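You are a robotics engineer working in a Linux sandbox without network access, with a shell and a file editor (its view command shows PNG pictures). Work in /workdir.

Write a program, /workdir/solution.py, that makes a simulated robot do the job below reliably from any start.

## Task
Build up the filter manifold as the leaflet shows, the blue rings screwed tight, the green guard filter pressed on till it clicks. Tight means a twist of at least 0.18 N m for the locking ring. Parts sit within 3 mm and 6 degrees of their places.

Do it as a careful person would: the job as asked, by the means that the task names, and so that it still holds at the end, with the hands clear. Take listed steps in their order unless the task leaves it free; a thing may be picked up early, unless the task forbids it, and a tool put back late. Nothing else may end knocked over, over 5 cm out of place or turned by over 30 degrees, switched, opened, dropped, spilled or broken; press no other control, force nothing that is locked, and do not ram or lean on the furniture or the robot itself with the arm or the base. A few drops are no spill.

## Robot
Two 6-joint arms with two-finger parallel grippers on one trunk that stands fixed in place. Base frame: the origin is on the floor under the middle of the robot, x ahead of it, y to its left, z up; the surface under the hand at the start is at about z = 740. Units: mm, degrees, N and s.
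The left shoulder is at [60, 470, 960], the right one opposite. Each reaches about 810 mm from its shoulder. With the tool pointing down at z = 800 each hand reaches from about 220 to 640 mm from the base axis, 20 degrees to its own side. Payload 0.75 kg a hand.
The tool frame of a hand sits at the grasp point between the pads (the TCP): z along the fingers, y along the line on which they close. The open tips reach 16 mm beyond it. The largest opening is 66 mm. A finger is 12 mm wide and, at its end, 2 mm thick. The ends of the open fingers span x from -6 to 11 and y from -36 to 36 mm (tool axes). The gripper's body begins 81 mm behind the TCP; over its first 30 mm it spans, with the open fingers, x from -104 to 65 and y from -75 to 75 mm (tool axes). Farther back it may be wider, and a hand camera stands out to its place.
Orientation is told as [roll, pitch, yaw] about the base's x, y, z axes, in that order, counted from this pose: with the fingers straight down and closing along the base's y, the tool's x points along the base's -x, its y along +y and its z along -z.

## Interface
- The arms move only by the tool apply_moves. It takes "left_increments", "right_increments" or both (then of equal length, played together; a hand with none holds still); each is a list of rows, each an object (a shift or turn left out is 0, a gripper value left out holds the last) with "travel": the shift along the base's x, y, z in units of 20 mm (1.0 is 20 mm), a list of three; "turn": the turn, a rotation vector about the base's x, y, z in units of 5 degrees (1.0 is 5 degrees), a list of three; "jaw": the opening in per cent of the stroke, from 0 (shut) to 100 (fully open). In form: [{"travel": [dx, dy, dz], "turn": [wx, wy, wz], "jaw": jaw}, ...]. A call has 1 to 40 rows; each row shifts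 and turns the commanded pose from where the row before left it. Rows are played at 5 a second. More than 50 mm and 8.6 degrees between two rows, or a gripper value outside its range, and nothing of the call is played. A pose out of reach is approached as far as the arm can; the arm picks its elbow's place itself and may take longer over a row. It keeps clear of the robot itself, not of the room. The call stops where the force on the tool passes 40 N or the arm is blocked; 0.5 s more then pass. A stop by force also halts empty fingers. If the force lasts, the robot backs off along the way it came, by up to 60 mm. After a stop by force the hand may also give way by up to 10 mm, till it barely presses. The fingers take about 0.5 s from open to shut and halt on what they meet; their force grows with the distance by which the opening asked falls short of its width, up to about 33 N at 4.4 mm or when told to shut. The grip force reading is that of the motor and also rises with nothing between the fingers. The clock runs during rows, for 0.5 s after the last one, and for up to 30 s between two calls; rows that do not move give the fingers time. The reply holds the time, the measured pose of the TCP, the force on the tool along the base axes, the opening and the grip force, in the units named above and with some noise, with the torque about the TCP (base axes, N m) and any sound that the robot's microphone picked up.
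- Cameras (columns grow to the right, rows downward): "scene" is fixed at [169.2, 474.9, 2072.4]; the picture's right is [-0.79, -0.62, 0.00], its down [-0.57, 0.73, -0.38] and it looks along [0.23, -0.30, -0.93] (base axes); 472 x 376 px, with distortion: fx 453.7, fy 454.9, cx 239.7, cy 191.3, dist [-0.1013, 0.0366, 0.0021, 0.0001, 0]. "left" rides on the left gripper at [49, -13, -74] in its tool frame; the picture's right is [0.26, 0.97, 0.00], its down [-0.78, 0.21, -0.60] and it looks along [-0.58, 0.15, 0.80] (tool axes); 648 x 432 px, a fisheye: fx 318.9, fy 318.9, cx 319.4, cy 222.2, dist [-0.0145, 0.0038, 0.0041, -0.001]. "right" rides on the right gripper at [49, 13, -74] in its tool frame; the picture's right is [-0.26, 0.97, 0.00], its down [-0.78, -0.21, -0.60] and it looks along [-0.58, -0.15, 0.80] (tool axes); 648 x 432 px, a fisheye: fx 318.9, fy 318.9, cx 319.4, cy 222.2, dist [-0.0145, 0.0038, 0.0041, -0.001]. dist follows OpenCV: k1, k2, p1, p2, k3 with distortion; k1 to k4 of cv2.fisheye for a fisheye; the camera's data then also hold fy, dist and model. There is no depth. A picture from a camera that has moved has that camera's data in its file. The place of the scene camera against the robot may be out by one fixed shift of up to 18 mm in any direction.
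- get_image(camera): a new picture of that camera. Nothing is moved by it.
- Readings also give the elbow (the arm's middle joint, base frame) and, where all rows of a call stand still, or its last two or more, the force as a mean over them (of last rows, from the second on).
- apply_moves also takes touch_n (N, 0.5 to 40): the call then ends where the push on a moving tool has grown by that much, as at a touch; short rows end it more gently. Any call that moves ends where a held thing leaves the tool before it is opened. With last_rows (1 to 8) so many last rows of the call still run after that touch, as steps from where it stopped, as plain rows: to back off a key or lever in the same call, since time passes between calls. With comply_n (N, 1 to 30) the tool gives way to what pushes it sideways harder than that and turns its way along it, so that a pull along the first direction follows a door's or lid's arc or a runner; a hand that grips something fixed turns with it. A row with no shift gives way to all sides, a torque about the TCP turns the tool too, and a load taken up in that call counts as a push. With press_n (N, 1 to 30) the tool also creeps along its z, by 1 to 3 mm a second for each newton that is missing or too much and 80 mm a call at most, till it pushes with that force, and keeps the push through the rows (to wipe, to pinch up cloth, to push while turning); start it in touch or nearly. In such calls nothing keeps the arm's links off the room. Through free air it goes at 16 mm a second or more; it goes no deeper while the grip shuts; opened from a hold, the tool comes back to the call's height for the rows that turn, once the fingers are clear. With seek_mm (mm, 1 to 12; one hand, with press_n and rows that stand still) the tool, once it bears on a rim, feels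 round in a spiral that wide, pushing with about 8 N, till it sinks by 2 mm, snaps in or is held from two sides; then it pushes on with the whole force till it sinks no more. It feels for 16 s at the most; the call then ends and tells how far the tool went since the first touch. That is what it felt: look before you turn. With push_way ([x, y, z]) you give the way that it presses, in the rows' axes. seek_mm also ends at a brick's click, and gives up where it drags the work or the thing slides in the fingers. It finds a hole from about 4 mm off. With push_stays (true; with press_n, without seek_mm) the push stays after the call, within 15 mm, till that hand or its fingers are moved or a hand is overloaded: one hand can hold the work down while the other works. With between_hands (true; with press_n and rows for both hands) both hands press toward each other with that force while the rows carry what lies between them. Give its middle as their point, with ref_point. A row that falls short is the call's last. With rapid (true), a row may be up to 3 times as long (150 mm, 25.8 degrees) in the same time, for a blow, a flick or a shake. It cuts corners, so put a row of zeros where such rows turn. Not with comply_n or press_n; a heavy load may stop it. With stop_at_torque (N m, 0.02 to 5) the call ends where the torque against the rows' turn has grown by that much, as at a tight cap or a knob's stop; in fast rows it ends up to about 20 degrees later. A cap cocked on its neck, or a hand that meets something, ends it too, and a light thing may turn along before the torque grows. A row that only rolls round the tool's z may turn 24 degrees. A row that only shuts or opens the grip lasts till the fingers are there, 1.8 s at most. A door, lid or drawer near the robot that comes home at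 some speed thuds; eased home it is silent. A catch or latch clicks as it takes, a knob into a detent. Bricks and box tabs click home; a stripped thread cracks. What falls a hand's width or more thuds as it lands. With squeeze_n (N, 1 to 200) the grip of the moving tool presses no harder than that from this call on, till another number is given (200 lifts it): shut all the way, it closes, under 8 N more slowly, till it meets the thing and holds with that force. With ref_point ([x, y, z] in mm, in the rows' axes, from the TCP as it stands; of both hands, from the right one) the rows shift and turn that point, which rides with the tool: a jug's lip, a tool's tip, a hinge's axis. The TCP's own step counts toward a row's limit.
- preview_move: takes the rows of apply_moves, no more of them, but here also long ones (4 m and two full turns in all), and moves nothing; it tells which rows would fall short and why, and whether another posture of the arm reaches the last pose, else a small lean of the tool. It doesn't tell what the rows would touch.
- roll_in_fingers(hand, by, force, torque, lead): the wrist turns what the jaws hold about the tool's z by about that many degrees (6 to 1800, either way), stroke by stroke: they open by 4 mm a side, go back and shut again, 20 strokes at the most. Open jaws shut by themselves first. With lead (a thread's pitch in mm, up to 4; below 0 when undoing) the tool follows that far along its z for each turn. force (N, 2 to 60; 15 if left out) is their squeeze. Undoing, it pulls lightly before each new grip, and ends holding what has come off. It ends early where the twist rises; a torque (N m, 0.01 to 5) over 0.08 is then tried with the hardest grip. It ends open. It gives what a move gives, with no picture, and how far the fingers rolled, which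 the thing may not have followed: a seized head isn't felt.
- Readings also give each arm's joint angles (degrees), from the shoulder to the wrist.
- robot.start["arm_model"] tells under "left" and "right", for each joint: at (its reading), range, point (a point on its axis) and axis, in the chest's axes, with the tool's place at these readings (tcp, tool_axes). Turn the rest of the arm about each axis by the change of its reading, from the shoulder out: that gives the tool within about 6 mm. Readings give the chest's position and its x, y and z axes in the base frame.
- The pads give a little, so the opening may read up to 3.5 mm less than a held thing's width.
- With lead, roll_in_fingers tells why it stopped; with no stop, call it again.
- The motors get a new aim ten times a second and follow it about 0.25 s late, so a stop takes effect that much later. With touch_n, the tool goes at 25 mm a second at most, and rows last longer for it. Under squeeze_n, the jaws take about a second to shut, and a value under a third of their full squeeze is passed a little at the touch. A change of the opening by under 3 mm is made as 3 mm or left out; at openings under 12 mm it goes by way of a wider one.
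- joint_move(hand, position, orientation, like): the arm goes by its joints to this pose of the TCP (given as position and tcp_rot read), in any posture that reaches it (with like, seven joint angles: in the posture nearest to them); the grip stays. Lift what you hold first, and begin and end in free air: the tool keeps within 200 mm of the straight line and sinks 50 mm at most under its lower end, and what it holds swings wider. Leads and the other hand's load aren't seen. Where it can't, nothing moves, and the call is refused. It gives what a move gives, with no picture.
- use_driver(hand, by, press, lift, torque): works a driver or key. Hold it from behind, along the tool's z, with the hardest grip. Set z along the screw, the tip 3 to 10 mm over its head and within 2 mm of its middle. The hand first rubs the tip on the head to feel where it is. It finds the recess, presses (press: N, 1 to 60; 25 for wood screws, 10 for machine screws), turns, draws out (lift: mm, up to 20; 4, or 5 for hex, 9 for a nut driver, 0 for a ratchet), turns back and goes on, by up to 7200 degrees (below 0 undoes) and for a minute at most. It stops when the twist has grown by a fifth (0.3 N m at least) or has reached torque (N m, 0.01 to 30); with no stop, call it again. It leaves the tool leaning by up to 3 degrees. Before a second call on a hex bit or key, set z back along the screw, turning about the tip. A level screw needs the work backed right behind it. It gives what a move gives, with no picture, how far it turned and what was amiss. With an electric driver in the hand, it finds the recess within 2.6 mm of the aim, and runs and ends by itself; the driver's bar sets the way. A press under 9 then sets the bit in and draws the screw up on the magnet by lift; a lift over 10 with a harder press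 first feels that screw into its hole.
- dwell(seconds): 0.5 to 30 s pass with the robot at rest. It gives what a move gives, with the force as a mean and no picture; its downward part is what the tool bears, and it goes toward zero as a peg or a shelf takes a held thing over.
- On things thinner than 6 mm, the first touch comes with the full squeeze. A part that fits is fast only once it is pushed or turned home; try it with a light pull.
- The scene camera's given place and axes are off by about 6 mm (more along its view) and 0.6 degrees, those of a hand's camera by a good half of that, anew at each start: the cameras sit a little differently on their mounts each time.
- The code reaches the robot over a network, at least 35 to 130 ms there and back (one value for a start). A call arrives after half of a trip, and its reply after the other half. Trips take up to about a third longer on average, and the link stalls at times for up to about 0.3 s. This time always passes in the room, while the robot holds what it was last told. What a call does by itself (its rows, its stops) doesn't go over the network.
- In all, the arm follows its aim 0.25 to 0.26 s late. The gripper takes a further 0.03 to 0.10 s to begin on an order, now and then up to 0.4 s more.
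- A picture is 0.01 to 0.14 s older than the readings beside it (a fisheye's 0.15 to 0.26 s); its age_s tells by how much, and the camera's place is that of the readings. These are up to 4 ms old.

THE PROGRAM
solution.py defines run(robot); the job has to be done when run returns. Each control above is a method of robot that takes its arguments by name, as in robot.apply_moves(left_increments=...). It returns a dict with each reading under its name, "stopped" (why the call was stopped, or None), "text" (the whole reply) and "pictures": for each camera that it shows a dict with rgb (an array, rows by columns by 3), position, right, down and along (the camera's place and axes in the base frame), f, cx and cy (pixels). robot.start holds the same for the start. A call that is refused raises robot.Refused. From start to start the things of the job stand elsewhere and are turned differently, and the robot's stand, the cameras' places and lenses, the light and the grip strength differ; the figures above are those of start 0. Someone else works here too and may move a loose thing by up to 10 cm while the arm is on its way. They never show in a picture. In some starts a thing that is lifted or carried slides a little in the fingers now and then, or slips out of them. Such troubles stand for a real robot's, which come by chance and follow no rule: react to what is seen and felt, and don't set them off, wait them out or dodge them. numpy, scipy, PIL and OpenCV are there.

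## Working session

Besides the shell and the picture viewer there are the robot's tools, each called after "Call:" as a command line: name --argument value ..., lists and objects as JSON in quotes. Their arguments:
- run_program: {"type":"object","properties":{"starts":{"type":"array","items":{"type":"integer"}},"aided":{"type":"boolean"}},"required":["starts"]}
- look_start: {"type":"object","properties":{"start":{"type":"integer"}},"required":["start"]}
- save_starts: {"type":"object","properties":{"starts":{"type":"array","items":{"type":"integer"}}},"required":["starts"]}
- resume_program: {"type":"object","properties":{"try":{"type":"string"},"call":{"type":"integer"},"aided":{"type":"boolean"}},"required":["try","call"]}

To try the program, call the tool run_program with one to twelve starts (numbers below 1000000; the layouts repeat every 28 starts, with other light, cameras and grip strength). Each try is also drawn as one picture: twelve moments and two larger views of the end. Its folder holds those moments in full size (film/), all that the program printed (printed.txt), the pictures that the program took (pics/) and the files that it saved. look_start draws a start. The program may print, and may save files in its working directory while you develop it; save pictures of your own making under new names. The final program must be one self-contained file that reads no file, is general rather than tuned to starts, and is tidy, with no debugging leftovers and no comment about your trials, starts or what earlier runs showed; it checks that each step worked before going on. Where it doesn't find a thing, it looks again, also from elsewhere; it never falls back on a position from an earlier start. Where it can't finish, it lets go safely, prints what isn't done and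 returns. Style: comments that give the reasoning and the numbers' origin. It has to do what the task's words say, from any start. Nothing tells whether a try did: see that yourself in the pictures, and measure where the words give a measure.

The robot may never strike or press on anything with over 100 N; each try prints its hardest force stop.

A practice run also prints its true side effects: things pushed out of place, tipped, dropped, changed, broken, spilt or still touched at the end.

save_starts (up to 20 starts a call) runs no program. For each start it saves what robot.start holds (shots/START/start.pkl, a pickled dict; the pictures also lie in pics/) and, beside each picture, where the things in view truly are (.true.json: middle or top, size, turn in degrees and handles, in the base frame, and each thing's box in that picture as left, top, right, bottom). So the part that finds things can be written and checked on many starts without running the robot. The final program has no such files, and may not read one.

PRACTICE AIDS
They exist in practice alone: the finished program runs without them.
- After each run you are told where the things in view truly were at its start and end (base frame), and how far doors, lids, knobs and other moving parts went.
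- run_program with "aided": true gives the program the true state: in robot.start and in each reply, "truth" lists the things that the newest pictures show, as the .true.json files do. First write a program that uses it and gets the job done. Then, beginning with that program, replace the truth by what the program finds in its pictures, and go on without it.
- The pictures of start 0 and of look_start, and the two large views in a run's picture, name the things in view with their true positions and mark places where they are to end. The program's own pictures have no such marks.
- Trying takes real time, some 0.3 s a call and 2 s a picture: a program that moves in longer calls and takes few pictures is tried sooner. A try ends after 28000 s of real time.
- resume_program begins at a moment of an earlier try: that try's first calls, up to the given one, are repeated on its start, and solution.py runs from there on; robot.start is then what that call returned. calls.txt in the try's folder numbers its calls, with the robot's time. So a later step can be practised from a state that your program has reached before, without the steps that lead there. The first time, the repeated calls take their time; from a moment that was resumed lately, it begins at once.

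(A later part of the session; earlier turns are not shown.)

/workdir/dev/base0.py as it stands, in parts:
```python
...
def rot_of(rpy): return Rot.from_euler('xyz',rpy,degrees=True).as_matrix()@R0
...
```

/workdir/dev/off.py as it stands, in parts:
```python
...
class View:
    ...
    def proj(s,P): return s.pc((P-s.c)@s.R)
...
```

```bash
cd /workdir; cat dev/off.py; cat solution.py
```

```text
# offline bundle adjustment: profiles, places, camera poses
import sys; sys.path.insert(0,'/workdir/dev')
exec(open('/workdir/dev/base0.py').read()); exec(open('/workdir/dev/kin0.py').read())
class View:
    def __init__(s,pic):
        s.pic=pic; s.rgb=pic['rgb']; s.img=cv2.GaussianBlur(s.rgb.astype(np.float32),(0,0),0.7)
        s.c=np.array(pic['position'],float); M=np.array([pic['right'],pic['down'],pic['along']]).T
        u,_,vt=np.linalg.svd(M); s.R=u@vt; s.c0=s.c.copy(); s.R0=s.R.copy()
        s.k=np.array(pic['dist']); s.f=np.array([pic['f'],pic['fy']]); s.o=np.array([pic['cx'],pic['cy']])
        g=cv2.GaussianBlur(s.rgb,(0,0),1.5).astype(int); dark=((g.max(2)<88)&(g.max(2)-g.min(2)<16)).astype(np.uint8)
        dark=cv2.morphologyEx(dark,cv2.MORPH_OPEN,np.ones((5,5)))
        n,lab=cv2.connectedComponents(dark); keep=set(lab[-1])|set(lab[:,0])|set(lab[:,-1])|set(lab[0]); keep.discard(0)
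        s.mask=cv2.dilate(np.isin(lab,list(keep)).astype(np.uint8),np.ones((11,11)))
    def pc(s,Q):
        r=np.hypot(Q[...,0],Q[...,1])+1e-9; t=np.arctan2(r,Q[...,2]); t2=t*t; k=s.k
        d=t*(1+t2*(k[0]+t2*(k[1]+t2*(k[2]+t2*k[3]))))
        return Q[...,:2]*(d/r)[...,None]*s.f+s.o
    def proj(s,P): return s.pc((P-s.c)@s.R)
    def jac(s,P):
        Q=(P-s.c)@s.R; u=s.pc(Q)
        J=np.stack([(s.pc(Q+e*.01)-u)/.01 for e in np.eye(3)],-1)
        return u,J@s.R.T
    def ray(s,uv):
        d=(np.asarray(uv,float)-s.o)/s.f; r=np.linalg.norm(d,axis=-1)+1e-12; t=r.copy(); k=s.k
        for _ in range(6): t2=t*t; t=r/(1+t2*(k[0]+t2*(k[1]+t2*(k[2]+t2*k[3]))))
        return np.concatenate([d*(np.sin(t)/r)[...,None],np.cos(t)[...,None]],-1)@s.R.T
    def on(s,uv,z):
        d=s.ray(uv); return s.c+d*((z-s.c[2])/d[...,2])[...,None]
P=dict(b_R=21,b_r=16,b_r0=15,b_z=18,b_H=28,b_h=5,b_hc=6.3,
 r_R=29.5,r_i=22.5,r_H=17,r_l=14,r_I=25.5,
 h_R=25,h_i=19,h_H=66,h_f=63,h_z=38,h_s=4.5,h_c=30,
 d_R=18,d_H=6,f_R=22,f_i=20,f_F=24.5,f_z=3,f_H=62,
 l_R=25,l_z=11,l_k=7,l_H=25,g_s=8,g_z0=16,g_R=20,g_z1=23,g_z2=27,g_t=4,g_H=44,
 c_R=21,c_i=17,c_H=55,c_z=33,n_r=5,n_H=65,n_z=52,n_R=7.5,n_z0=38,k_r=6.5)
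SHAPES={'bung':[('b_h',0),('b_r0',0),('b_r','b_z'),('b_R','b_z'),('b_R','b_H'),('b_hc','b_H'),('b_h',26.5)],
'ring':[('r_I',0),('r_R',0),('r_R','r_H'),('r_i','r_H'),('r_i','r_l'),('r_I','r_l')],
'head':[(0,0),('h_s',0),('h_s','h_c'),('h_R','h_z'),('h_R','h_H'),('h_i','h_H'),('h_i','h_f'),(0,'h_f')],
'frit':[(0,0),('d_R',0),('d_R','d_H'),(0,'d_H')],
'funnel':[('f_i',0),('f_F',0),('f_F','f_z'),('f_R','f_z'),('f_R','f_H'),('f_i','f_H')],
'lid':[(0,0),('l_R',0),('l_R','l_z'),('l_k','l_z'),('l_k','l_H'),(0,'l_H')],
'guard':[(0,0),('g_s',0),('g_s','g_z0'),('g_R','g_z0'),('g_R','g_z1'),('g_t','g_z2'),('g_t','g_H'),(0,'g_H')],
'cup':[(0,'c_z'),('c_R','c_z'),('c_R','c_H'),('c_i','c_H'),('c_i',36),(0,36)],
'nipple':[(0,'n_z0'),('n_R','n_z0'),('n_R','n_z'),('n_r','n_z'),('n_r','n_H'),(0,'n_H')],
'hole':[(0,-.1),('k_r',-.1),('k_r',0),(0,0)]}
SKIP={'bung':[0,6],'funnel':[0,3],'cup':[4],'nipple':[1],'guard':[5],'hole':[1]}
def prof(kind): return np.array([[P[a] if isinstance(a,str) else a for a in v] for v in SHAPES[kind]],float)
def raster(kind):
    pr=prof(kind); im=np.zeros((400,200),np.uint8); cv2.fillPoly(im,[np.round((pr+[0,5])*4*16).astype(np.int32)],1,shift=4)
    return cv2.erode(np.hstack([im[:,:0:-1],im]),np.ones((3,3)))[:,199:]
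def basis(a):
    e=np.cross(a,[0,1,0] if abs(a[1])<.9 else [1,0,0]); e/=np.linalg.norm(e); return np.array([e,np.cross(a,e),a]).T
def blocked(o,X,c,ras):
    B=basis(o['a']); x=(X-o['p'])@B; cc=(c-o['p'])@B; d=cc-x; n=np.linalg.norm(d,axis=1); d/=n[:,None]
    t0=((np.array([0,0,35])-x)*d).sum(1); t=np.clip(t0[:,None]+np.linspace(-50,50,101),.8,n[:,None])
    q=x[:,None]+d[:,None]*t[...,None]; r=(np.hypot(q[...,0],q[...,1])*4+.5).astype(int); z=((q[...,2]+5)*4+.5).astype(int)
    ok=(r<200)&(z>=0)&(z<400); return (ras[o['k']][np.clip(z,0,399),np.clip(r,0,199)]*ok).any(1)
def points(o,v):
    pr=prof(o['k']); B=basis(o['a']); c=(v.c-o['p'])@B; rho=np.hypot(*c[:2]); az=np.arctan2(c[1],c[0]); D=np.linalg.norm(c-[0,0,20]); out=[]
    for i,(r,z) in enumerate(pr):
        if r>0 and i not in SKIP.get(o['k'],[]):
            n=int(np.clip(r*6.28*319/D/4,10,90)); out+=[(i,i,0,ph,0) for ph in np.arange(n)*2*np.pi/n]
        j=(i+1)%len(pr); dr,dz=pr[j]-pr[i]
        if dz>2 and r>0:
            cs=(dz*r-dr*(z-c[2]))/(dz*rho); n=max(1,int(np.hypot(dr,dz)*319/D/5))
            if abs(cs)<1: out+=[(i,j,(t+.5)/n,az+sg*np.arccos(cs),1) for t in range(n) for sg in(-1,1)]
    A=np.array(out); i=A[:,0].astype(int); j=A[:,1].astype(int); t=A[:,2:3]; rz_=pr[i]*(1-t)+pr[j]*t; er=np.c_[np.cos(A[:,3]),np.sin(A[:,3]),0*A[:,3]]
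    X=er*rz_[:,:1]+np.outer(rz_[:,1],[0,0,1]); d=pr[j]-pr[i]
    T=np.where(A[:,4:5]>0,er*d[:,:1]+np.outer(d[:,1],[0,0,1]),np.cross([0,0,1],er))
    return X@B.T+o['p'],T@B.T,er@B.T,i,j,t[:,0]
def measure(v,o,objs,ras,L):
    X,T,er,i,j,t=points(o,v); u,J=v.jac(X)
    ok=(u[:,0]>8)&(u[:,0]<640)&(u[:,1]>8)&(u[:,1]<424)
    if ok.sum()<10: return None
    ok&=v.mask[np.clip(u[:,1],0,431).astype(int),np.clip(u[:,0],0,647).astype(int)]==0
    dm=(o['p']+o['a']*20-v.c); dm/=np.linalg.norm(dm)
    for b in objs:
        w=b['p']+b['a']*30-v.c
        if b['k']!='hole' and np.linalg.norm(w-dm*(w@dm))<90 and ok.any() and not(b is o and o['k']=='funnel' and 0): ok[ok]=~blocked(b,X[ok],v.c,ras)
    if ok.sum()<10: return None
    X,T,er,i,j,t,u,J=[a[ok] for a in (X,T,er,i,j,t,u,J)]
    tt=np.einsum('nij,nj->ni',J,T); n=np.c_[-tt[:,1],tt[:,0]]; n/=np.linalg.norm(n,axis=1)[:,None]
    s=np.arange(-L-1,L+1.01,.5); q=(u[:,None]+n[:,None]*s[None,:,None]).astype(np.float32)
    pf=cv2.remap(v.img,q[...,0],q[...,1],cv2.INTER_CUBIC); g=np.linalg.norm(pf[:,2:]-pf[:,:-2],axis=2); s=s[1:-1]
    w=g*np.exp(-.5*(s/(L*.8))**2); w[:,1:-1]*=(g[:,1:-1]>=g[:,2:])&(g[:,1:-1]>=g[:,:-2]); k=w[:,1:-1].argmax(1)+1; a=np.arange(len(k))
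    g0,g1,g2=g[a,k-1],g[a,k],g[a,k+1]; d=s[k]+.25*(g2-g0)/np.maximum(2*g1-g0-g2,1e-3)
    wt=np.clip((g1-3)/10,0,1)*(w[a,k]>0)
    return dict(X=X,u=u,n=n,d=d,w=wt,G=np.einsum('ni,nij->nj',n,J),er=er,i=i,j=j,t=t)
def draw(v,objs,s=2):
    ras={k:raster(k) for k in SHAPES}; im=cv2.resize(v.rgb[...,::-1],None,fx=s,fy=s,interpolation=cv2.INTER_CUBIC)
    for o in objs:
        m=measure(v,o,objs,ras,2)
        if m:
            for u in m['u']: cv2.circle(im,tuple(np.round(((u+.5)*s-.5)*16).astype(int)),12,(0,255,255) if o['k'] not in('lid','frit','funnel') else (255,0,255),-1,shift=4)
    return im[::-1,::-1].copy()
def ba(views,objs,L,free=(),fixcam=False,sig=1.,verbose=True):
    ras={k:raster(k) for k in SHAPES}; free=list(free); nv,no=len(views),len(objs); N=6*nv+6*no+len(free); H=np.zeros((N,N)); b=np.zeros(N); res={}
    for a,v in enumerate(views):
        v.n=0
        for k,o in enumerate(objs):
            if np.linalg.norm(o['p']-v.c)>520: continue
            m=measure(v,o,objs,ras,L)
            if m is None: continue
            G=m['G']; w=m['w']/(1+(m['d']/sig)**2)**2; S=np.zeros((len(G),len(free))); sh=SHAPES[o['k']]; v.n+=w.sum()
            for idx,f in ((m['i'],1-m['t']),(m['j'],m['t'])):
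                for vi,(ra,za) in enumerate(sh):
                    if ra in free: S[:,free.index(ra)]+=(idx==vi)*f*(G*m['er']).sum(1)
                    if za in free: S[:,free.index(za)]+=(idx==vi)*f*(G@o['a'])
            A=np.c_[-G,-np.cross(m['X']-v.c,G),G,np.cross(m['X']-o['p'],G),S]
            ix=np.r_[6*a+np.arange(6),6*nv+6*k+np.arange(6),6*nv+6*no+np.arange(len(free))].astype(int)
            H[np.ix_(ix,ix)]+=A.T@(A*w[:,None]); b[ix]+=A.T@(w*m['d']); res.setdefault(o['k'],[]).append(m['d'][m['w']>.5])
    for a,v in enumerate(views): 
        ix=6*a+np.arange(6); H[ix,ix]+=np.r_[[.02]*3,[500]*3]*(1e9 if fixcam else 1)
    for k,o in enumerate(objs):
        ix=6*nv+6*k+np.arange(6); w=np.r_[o.get('w',[1e-2,1e-2,1e5]),[o.get('wa',1e10)]*3]; H[ix,ix]+=w; b[ix[:3]]+=w[:3]*(o['p0']-o['p'])
    ix=np.arange(N-len(free),N); H[ix,ix]+=3
    x=np.linalg.solve(H,b)
    for a,v in enumerate(views): v.c=v.c+x[6*a:6*a+3]; v.R=Rot.from_rotvec(x[6*a+3:6*a+6]).as_matrix()@v.R
    for k,o in enumerate(objs): y=x[6*nv+6*k:][:6]; o['p']=o['p']+y[:3]; o['a']=Rot.from_rotvec(y[3:]).as_matrix()@o['a']
    for f,d in zip(free,x[6*nv+6*no:]): P[f]+=d
    if verbose: print(L,{k:round(float(np.median(np.abs(np.concatenate(r)))),2) for k,r in res.items()})
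def obj(k,p,**kw): return dict(k=k,p=np.array(p,float),p0=np.array(p,float),a=np.array([0,0,1.]),**kw)
NAMES={'rubber bung':'bung','filter head':'head','frit disc':'frit','filter funnel':'funnel','funnel lid':'lid','locking ring':'ring'}
def scoremap(v,m,S=30,st=1.5):
    if not hasattr(v,'ori'):
        g=cv2.GaussianBlur(v.img,(0,0),.8); gx=cv2.Sobel(g,-1,1,0)/8; gy=cv2.Sobel(g,-1,0,1)/8
        xx,xy,yy=(gx*gx).sum(2),(gx*gy).sum(2),(gy*gy).sum(2); tot=xx+yy+1e-6; v.ori=[]
        for a in np.arange(8)*np.pi/8:
            c,s=np.cos(a),np.sin(a); e=c*c*xx+2*c*s*xy+s*s*yy
            r=((2*e/tot-1)*tot/(tot+9)).astype(np.float32); r[v.mask>0]=.1
            v.ori.append(cv2.copyMakeBorder(r,64,64,64,64,0,value=.1))
        v.ori=np.array(v.ori)
    k=np.round(np.arctan2(m['n'][:,1],m['n'][:,0])/np.pi*8).astype(int)%8; u=np.round(m['u']).astype(int)+64
    out=np.zeros((2*S+1,2*S+1),np.float32)
    for kk,(x,y) in zip(k,u): out+=v.ori[kk,y-S:y+S+1,x-S:x+S+1]
    return out/len(k)**.7
def coarse(v,objs,S=36,sp=8,sa=.04):
    ras={k:raster(k) for k in SHAPES}; maps=[];Js=[]
    for o in objs:
        m=measure(v,o,objs,ras,2)
        if m is None or len(m['u'])<20: continue
        X=m['X'].mean(0)[None]; u,J=v.jac(X); J=J[0]
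        maps.append(scoremap(v,m,S)); Js.append(np.c_[-J,-np.cross(X[0]-v.c,J)])
    if not maps: return
    rng=np.random.default_rng(0); sg=np.r_[[sp]*3,[sa]*3]; X=rng.normal(size=(40000,6))*sg
    for blur,sc in ((3,.3),(2,.15),(1,.07),(.5,.03)):
        t=-.15*((X/sg)**2).sum(1)
        for mp,J in zip(maps,Js):
            q=np.clip(np.round(X@J.T+S).astype(int),0,2*S); t+=cv2.GaussianBlur(cv2.dilate(mp,np.ones((int(blur)*2+1,)*2)),(0,0),blur/2+.3)[q[:,1],q[:,0]]
        top=X[np.argsort(-t)[:40]]; X=np.r_[top,np.repeat(top,400,0)+rng.normal(size=(16000,6))*sg*sc]
    x=top[0]; v.c=v.c+x[:3]; v.R=Rot.from_rotvec(x[3:]).as_matrix()@v.R
import time, pickle, json
import numpy as np, cv2
from scipy.spatial.transform import Rotation as Rot
R0=np.diag([-1.,1,-1])
def rot_of(rpy): return Rot.from_euler('xyz',rpy,degrees=True).as_matrix()@R0
def rpy_of(R): return Rot.from_matrix(R@R0).as_euler('xyz',degrees=True)
LOG=[]
class Arm:
    def __init__(s,robot,side):
        s.r=robot; s.side=side; s.take(robot.start); s.cp=s.p.copy(); s.cR=s.R.copy()
    def take(s,rep):
        s.rep=rep; s.p=np.array(rep[s.side+'_position'],float); s.R=rot_of(rep[s.side+'_tcp_rot'])
    def go(s,p,R,jaw=None,step=40,astep=8,**kw):
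        p=np.array(p,float)
        d=p-s.cp; w=Rot.from_matrix(R@s.cR.T).as_rotvec(degrees=True)
        n=max(1,int(np.ceil(max(np.linalg.norm(d)/step,np.linalg.norm(w)/astep))))
        row={'travel':list(d/n/20),'turn':list(w/n/5)}
        if jaw is not None: row['jaw']=jaw
        t=time.time()
        rep=s.r.apply_moves(**{s.side+'_increments':[row]*n},**kw)
        s.cp=p; s.cR=R; s.take(rep)
        print(s.side,'go',p.round(1),rpy_of(R).round(1),'->',s.p,rep[s.side+'_tcp_rot'],'F',rep[s.side+'_contact_force'],rep['stopped'],'t',rep['time'],'pics',list(rep.get('pictures',{})),'real %.1f'%(time.time()-t))
        return rep
    def pic(s,cam=None,tag=''):
        t=time.time()
        rep=s.r.get_image(camera=cam or s.side)
        LOG.append((tag,rep))
        print('pic',tag,'real %.1f'%(time.time()-t))
        return rep
def save(): pickle.dump(LOG,open('log.pkl','wb'))
SH={'left':np.array([60.,470,960]),'right':np.array([60.,-470,960])}
def rx(a): c,s=np.cos(a),np.sin(a); return np.array([[1,0,0],[0,c,-s],[0,s,c]])
def ry(a): c,s=np.cos(a),np.sin(a); return np.array([[c,0,s],[0,1,0],[-s,0,c]])
def rz(a): c,s=np.cos(a),np.sin(a); return np.array([[c,-s,0],[s,c,0],[0,0,1]])
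TOOL=np.array([[0,0,1.],[0,1,0],[-1,0,0]])
def fk(side,q):
    m=-1 if side=='left' else 1
    q=np.radians(q)
    A=rz(m*q[0])@ry(q[1]); e=SH[side]+A@[60,0,300]
    B=A@ry(q[2]-np.pi/2); w=e+B@[300,0,0]
    C=B@rx(m*q[3])@ry(q[4])@rx(m*q[5])
    return w+C@[199.7,0,0],C@TOOL
def ik(side,p,R):
    m=-1 if side=='left' else 1
    w=p-199.7*R[:,2]-SH[side]; d=np.linalg.norm(w); U=np.hypot(60,300)
    if d>U+300: return None
    q0=np.arctan2(w[1],w[0]); rad=np.hypot(w[0],w[1])
    a=np.arccos((U*U+d*d-300*300)/(2*U*d)); b=np.arccos((U*U+300*300-d*d)/(2*U*300))
    q1=np.arctan2(rad,w[2])-a-np.arctan2(60,300); q2=np.pi-b+np.arctan2(60,300)
    M=(rz(q0)@ry(q1+q2-np.pi/2)).T@R@TOOL.T
    q4=np.arccos(np.clip(M[0,0],-1,1)); q3=np.arctan2(M[1,0],-M[2,0]); q5=np.arctan2(M[0,1],M[0,2])
    return np.degrees([m*q0,q1,q2,m*q3,q4,m*q5])
def pose(az,tilt,roll=0):
    return rz(np.radians(az))@ry(-np.radians(tilt))@R0@rz(np.radians(roll))
def run(robot):
    L=Arm(robot,'left'); Rr=Arm(robot,'right')
    def snap(A,tag):
        rep=robot.dwell(seconds=0.5); r=robot.get_image(camera=A.side); LOG.append((A.side,tag,rep,r))
    Rr.go([420,-330,900],pose(0,0)); L.go([450,480,900],pose(0,0))
    for A in (L,Rr):
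        for j in (100,85,70,50,30,15,0,100):
            A.go(A.cp,A.cR,jaw=j); snap(A,'jaw')
    Rr.go([400,-200,1000],pose(70,30))
    for tilt in (0,50):
        for roll in ((-120,-80,-40,0,40,80,120) if tilt==0 else (-135,-90,-45,0,45,90,135)):
            L.go([430,60,900 if tilt==0 else 930],pose(-40,tilt+12,roll),astep=8); snap(Rr,'grip')
    L.go([430,60,900],pose(-40,12,0),jaw=0);snap(Rr,'grip0')
    L.go([430,60,900],pose(-40,12,70),jaw=0);snap(Rr,'grip0')
    save()
```

View /workdir/start0/pics/000_scene.png

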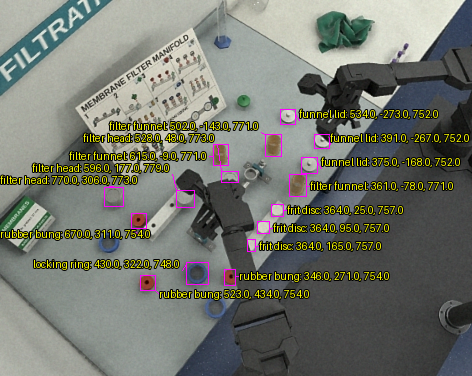

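```bash
cd /workdir; ls runs/008_start0 runs/008_start0/pics; cat runs/008_start0/printed.txt | grep -v '^pic' | cut -c1-200 | tail -20; cat > /tmp/m.py <<'E'
import pickle,cv2,numpy as np
L=pickle.load(open('runs/008_start0/log.pkl','rb'))
ims=[]
for s,t,rep,r in L:
    if t!='jaw':
        ims.append(list(r['pictures'].values())[0]['rgb'][::-1,::-1,::-1])
ims=ims[:9]+ims[-2:]+[ims[0]*0]
cv2.imwrite('/tmp/a.png',np.vstack([np.hstack(ims[i:i+3]) for i in range(0,12,3)]))
E
python3 /tmp/m.py
```

```text
runs/008_start0:
calls.txt
film
film.png
log.pkl
pics
printed.txt
solution.py

runs/008_start0/pics:
000_left.json
000_left.png
000_right.json
000_right.png
000_scene.json
000_scene.png
006_left.json
006_left.png
009_left.json
009_left.png
012_left.json
012_left.png
016_left.json
016_left.png
019_left.json
019_left.png
023_left.json
023_left.png
026_left.json
026_left.png
029_left.json
029_left.png
033_right.json
033_right.png
036_right.json
036_right.png
040_right.json
040_right.png
043_right.json
043_right.png
046_right.json
046_right.png
050_right.json
050_right.png
053_right.json
053_right.png
057_right.json
057_right.png
062_right.json
062_right.png
065_right.json
065_right.png
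069_right.json
069_right.png
072_right.json
072_right.png
076_right.json
076_right.png
079_right.json
079_right.png
083_right.json
083_right.png
087_right.json
087_right.png
090_right.json
090_right.png
094_right.json
094_right.png
097_right.json
097_right.png
100_right.json
100_right.png
104_right.json
104_right.png
107_right.json
107_right.png
111_right.json
111_right.png
114_right.json
114_right.png
right go [ 420. -330.  900.] [0. 0. 0.] -> [ 414.6 -330.   903.9] [0.8, 0.2, 0.0] F [-0.5, 0.8, 0.6] None t 32.9 pics [] real 0.8
right go [ 420. -330.  900.] [0. 0. 0.] -> [ 415.  -330.3  903.9] [0.7, 0.1, 0.1] F [0.4, -0.2, 1.7] None t 35.1 pics [] real 0.8
right go [ 420. -330.  900.] [0. 0. 0.] -> [ 415.3 -330.3  903.9] [0.6, 0.0, 0.1] F [1.2, 0.7, 1.9] None t 37.5 pics [] real 0.8
right go [ 400. -200. 1000.] [ -0. -30.  70.] -> [ 399.2 -202.2  990.7] [2.1, -28.9, 68.9] F [-0.5, -0.9, -4.3] None t 41.4 pics [] real 1.8
left go [430.  60. 900.] [-10.4   6.   79.5] -> [426.4  59.4 901.6] [-10.2, 4.5, 79.5] F [-8.9, 8.1, -1.1] None t 44.2 pics [] real 1.8
left go [430.  60. 900.] [-11.8  -2.1  40.2] -> [428.6  60.4 897.2] [-11.1, -3.0, 40.4] F [4.1, -4.2, 0.3] None t 46.9 pics [] real 1.2
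left go [430.  60. 900.] [-7.8 -9.2  0.6] -> [428.1  60.6 894. ] [-7.3, -8.9, 0.6] F [4.9, -4.9, 0.6] None t 49.7 pics [] real 1.2
left go [430.  60. 900.] [  0. -12. -40.] -> [427.6  60.8 893.4] [-0.5, -11.3, -39.9] F [0.6, -1.3, -1.4] None t 52.4 pics [] real 1.2
left go [430.  60. 900.] [  7.8  -9.2 -80.6] -> [426.3  61.5 895. ] [6.3, -8.8, -80.4] F [-5.6, 6.3, -2.0] None t 55.1 pics [] real 1.2
left go [430.  60. 900.] [  11.8   -2.1 -120.2] -> [429.6  61.8 899.6] [10.2, -2.8, -120.4] F [-2.5, 2.5, 1.5] None t 58.0 pics [] real 1.3
left go [430.  60. 900.] [  10.4    6.  -159.5] -> [428.7  62.5 899.7] [8.8, 4.6, -159.5] F [-8.0, 9.0, -0.9] None t 60.7 pics [] real 1.2
left go [430.  60. 930.] [-53.1  38.6  75.1] -> [430.1  60.1 919.9] [-50.8, 37.3, 78.4] F [5.9, -7.7, -5.2] None t 65.5 pics [] real 2.6
left go [430.  60. 930.] [-62.   0.  50.] -> [428.9  59.  921.9] [-61.1, -0.3, 50.9] F [4.8, -6.6, -3.8] None t 68.5 pics [] real 1.3
left go [430.  60. 930.] [-53.1 -38.6  24.9] -> [429.2  60.1 921.5] [-52.6, -38.3, 24.9] F [5.2, -6.9, -4.0] None t 71.4 pics [] real 1.4
left go [430.  60. 930.] [ -0. -62. -40.] -> [429.6  60.9 920.7] [-43.5, -49.4, 10.4] F [4.4, -7.0, -2.5] None t 73.8 pics [] real 1.1
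left go [430.  60. 930.] [  53.1  -38.6 -104.9] -> [430.   62.3 920.7] [-40.7, -52.1, 6.0] F [3.2, -3.3, -3.1] None t 76.0 pics [] real 0.9
left go [430.  60. 930.] [  62.    0. -130.] -> [430.8  63.  920.8] [-37.8, -54.2, 1.6] F [4.1, -6.4, -1.9] None t 77.9 pics [] real 0.8
left go [430.  60. 930.] [  53.1   38.6 -155.1] -> [430.9  63.8 919.7] [-34.0, -55.9, -4.1] F [3.4, -3.9, -3.8] None t 80.0 pics [] real 0.9
left go [430.  60. 900.] [  0. -12. -40.] -> [433.2  67.  919.5] [-37.0, -54.3, 1.1] F [1.5, -2.6, -1.9] None t 82.0 pics [] real 0.9
left go [430.  60. 900.] [  11.3   -4.1 -110.4] -> [430.9  64.1 919.1] [-35.3, -55.2, -5.7] F [4.1, -5.3, -2.2] None t 84.1 pics [] real 0.8
```

View /tmp/a.png

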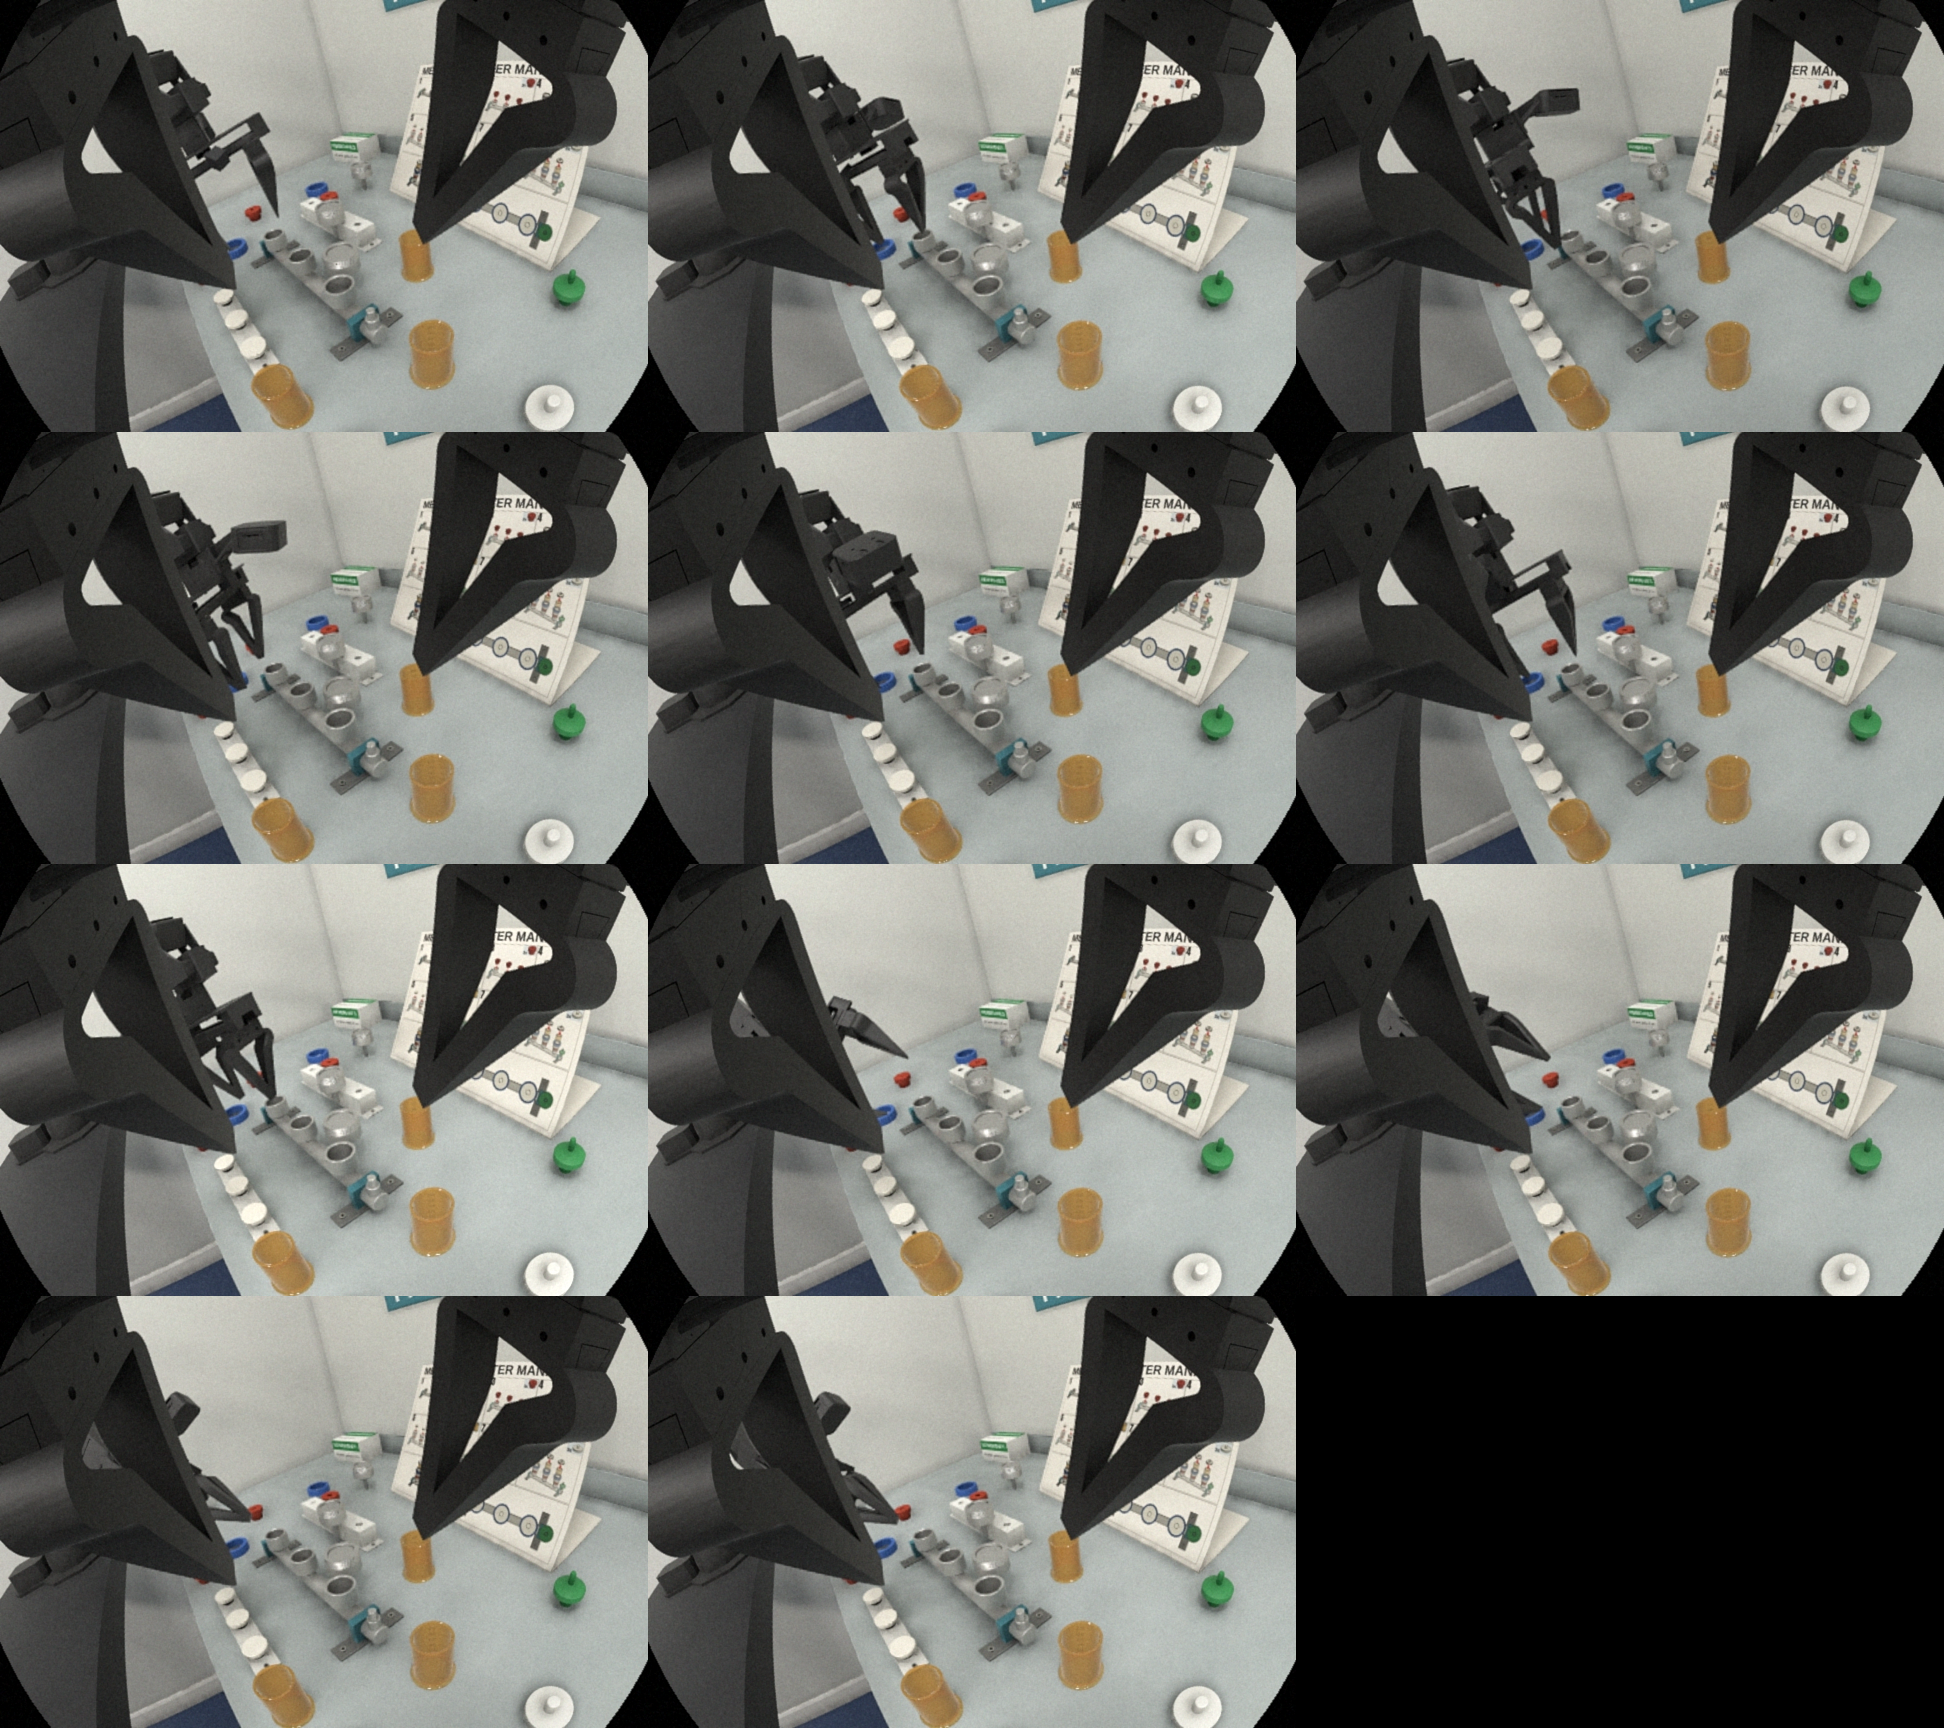

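```bash
cd /workdir; cat > /tmp/m.py <<'E'
import pickle,cv2,numpy as np
L=pickle.load(open('runs/008_start0/log.pkl','rb'))
ims=[]
for s,t,rep,r in L:
    if t=='jaw':
        im=list(r['pictures'].values())[0]['rgb'][:,:,::-1]
        ims.append((255*(im/255.)**.6).astype(np.uint8)); print(s,rep[s+'_gripper_width'])
ims=[ims[i] for i in (0,3,6,8,11,14)]
cv2.imwrite('/tmp/a.png',np.vstack([np.hstack(ims[i:i+3]) for i in range(0,6,3)]))
E
python3 /tmp/m.py
```

```text
left 66.0
left 56.0
left 46.0
left 33.0
left 20.0
left 10.0
left 0.0
left 66.0
right 66.0
right 56.0
right 46.0
right 33.0
right 20.0
right 10.0
right 0.0
right 66.0
```

View /tmp/a.png

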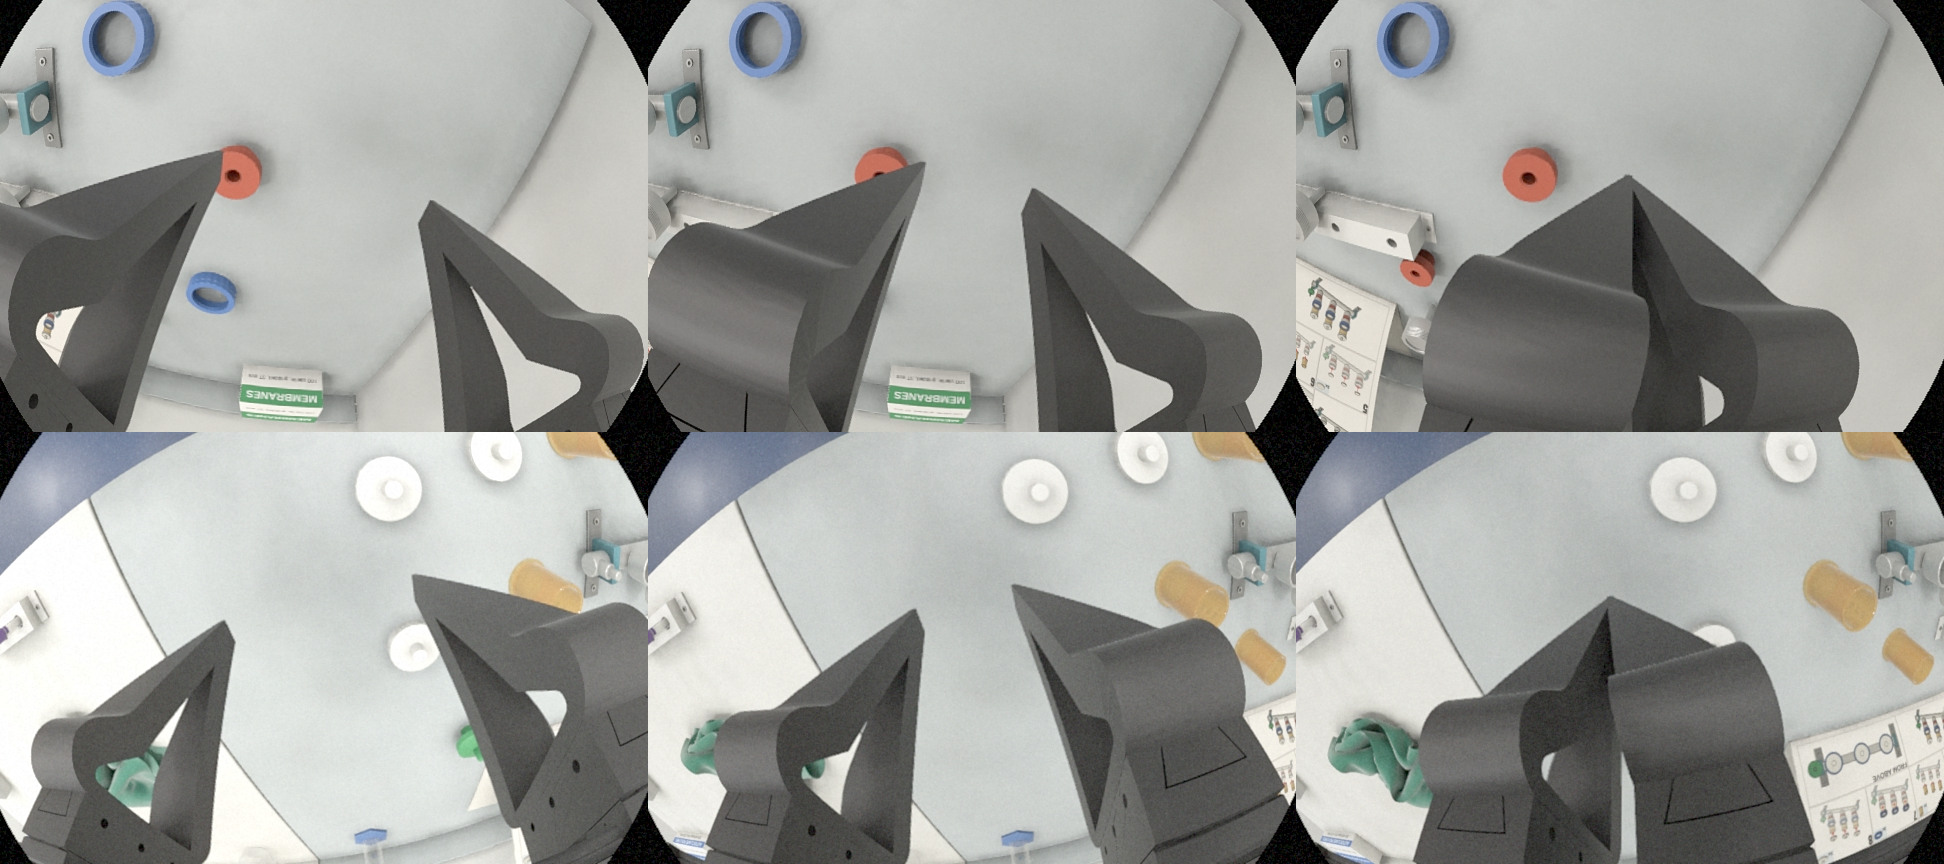

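```bash
cd /workdir; cat > /tmp/m.py <<'E'
exec(open('/workdir/dev/off.py').read())
L=pickle.load(open('runs/008_start0/log.pkl','rb'))
J=[(s,rep,list(r['pictures'].values())[0]) for s,t,rep,r in L if t=='jaw']
print({k:v for k,v in J[0][2].items() if k!='rgb'})
print(J[0][1]['text'])
ims=[]
for i in (0,2,8,10):
    s,rep,pic=J[i]; v=View(pic); p=np.array(rep[s+'_position']); R=rot_of(rep[s+'_tcp_rot']); w=rep[s+'_gripper_width']
    v.c=(v.c-p)@R; v.R=R.T@v.R; print(v.c,v.R.T.round(4))
    for sg in (-1,1):
        z,x=np.mgrid[-80:25:.2,-30:50:.2]; X=np.stack([x,0*x+sg*w/2,z],-1); u=v.proj(X).astype(np.float32)
        im=cv2.remap((255*(v.rgb[...,::-1]/255.)**.5).astype(np.uint8),u[...,0],u[...,1],cv2.INTER_CUBIC)
        for a in range(0,525,50): im[a,::3]=(0,0,255)
        for a in range(0,400,50): im[::3,a]=(0,0,255)
        im[400,:]=(0,255,0); im[:,150]=(0,255,0)
        ims.append(im)
cv2.imwrite('/tmp/a.png',np.vstack([np.hstack(ims[i:i+4]) for i in range(0,8,4)]))
E
python3 /tmp/m.py
```

```text
{'position': array([398. , 468.8, 980.5]), 'right': array([-0.2574,  0.9663, -0.0091]), 'down': array([0.7728, 0.2115, 0.5984]), 'along': array([ 0.5802,  0.147 , -0.8011]), 'f': 318.9, 'cx': 319.4, 'cy': 222.2, 'fy': 318.9, 'dist': array([-0.0145,  0.0038,  0.0041, -0.001 ]), 'model': 'fisheye', 'age_s': 0.171}
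time: 5.8
left_position: [446.6, 481.0, 906.8]
left_tcp_rot: [-0.4, -0.3, 0.0]
left_contact_force: [-0.3, 0.1, 3.6]
left_mean force: [0.05, 0.06, 3.56]
left_ft_torque: [0.07, 0.25, -0.04]
left_gripper_width: 66.0
left_gripper_force: 0.1
left_joint angles: [-1.9, 11.6, 0.0, 105.3, 0.4, 62.9, -2.1]
left_elbow: [177.9, 474.0, 1242.0]
right_position: [416.0, -330.3, 906.3]
right_tcp_rot: [0.5, -0.3, -0.1]
right_contact_force: [0.9, 0.9, 2.9]
right_mean force: [0.77, 0.36, 2.87]
right_ft_torque: [-0.17, 0.19, -0.01]
right_gripper_width: 66.0
right_gripper_force: 0.0
right_joint angles: [21.2, 10.8, 0.0, 106.6, 0.4, 62.3, 21.1]
right_elbow: [166.9, -429.1, 1243.9]
chest position: [-0.0, 0.0, 960.1]
chest axes: [[1.0, 0.0, 0.0], [0.0, 1.0, 0.0], [0.0, 0.0, 1.0]]
[ 48.21344327 -12.71599103 -73.86648401] [[ 0.2574  0.9663  0.001 ]
 [-0.7759  0.2073 -0.5958]
 [-0.576   0.1526  0.8031]]
[ 48.41396412 -12.91529535 -73.76613873] [[ 0.2572  0.9663  0.0013]
 [-0.7755  0.2072 -0.5964]
 [-0.5766  0.1524  0.8027]]
[ 48.12069615  12.45698202 -73.39408833] [[-0.256   0.9667  0.0019]
 [-0.7754 -0.2041 -0.5976]
 [-0.5773 -0.1545  0.8018]]
[ 47.97731797  12.38611451 -73.40729615] [[-0.2551  0.9669  0.0021]
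 [-0.776  -0.2034 -0.5971]
 [-0.5769 -0.154   0.8022]]
```

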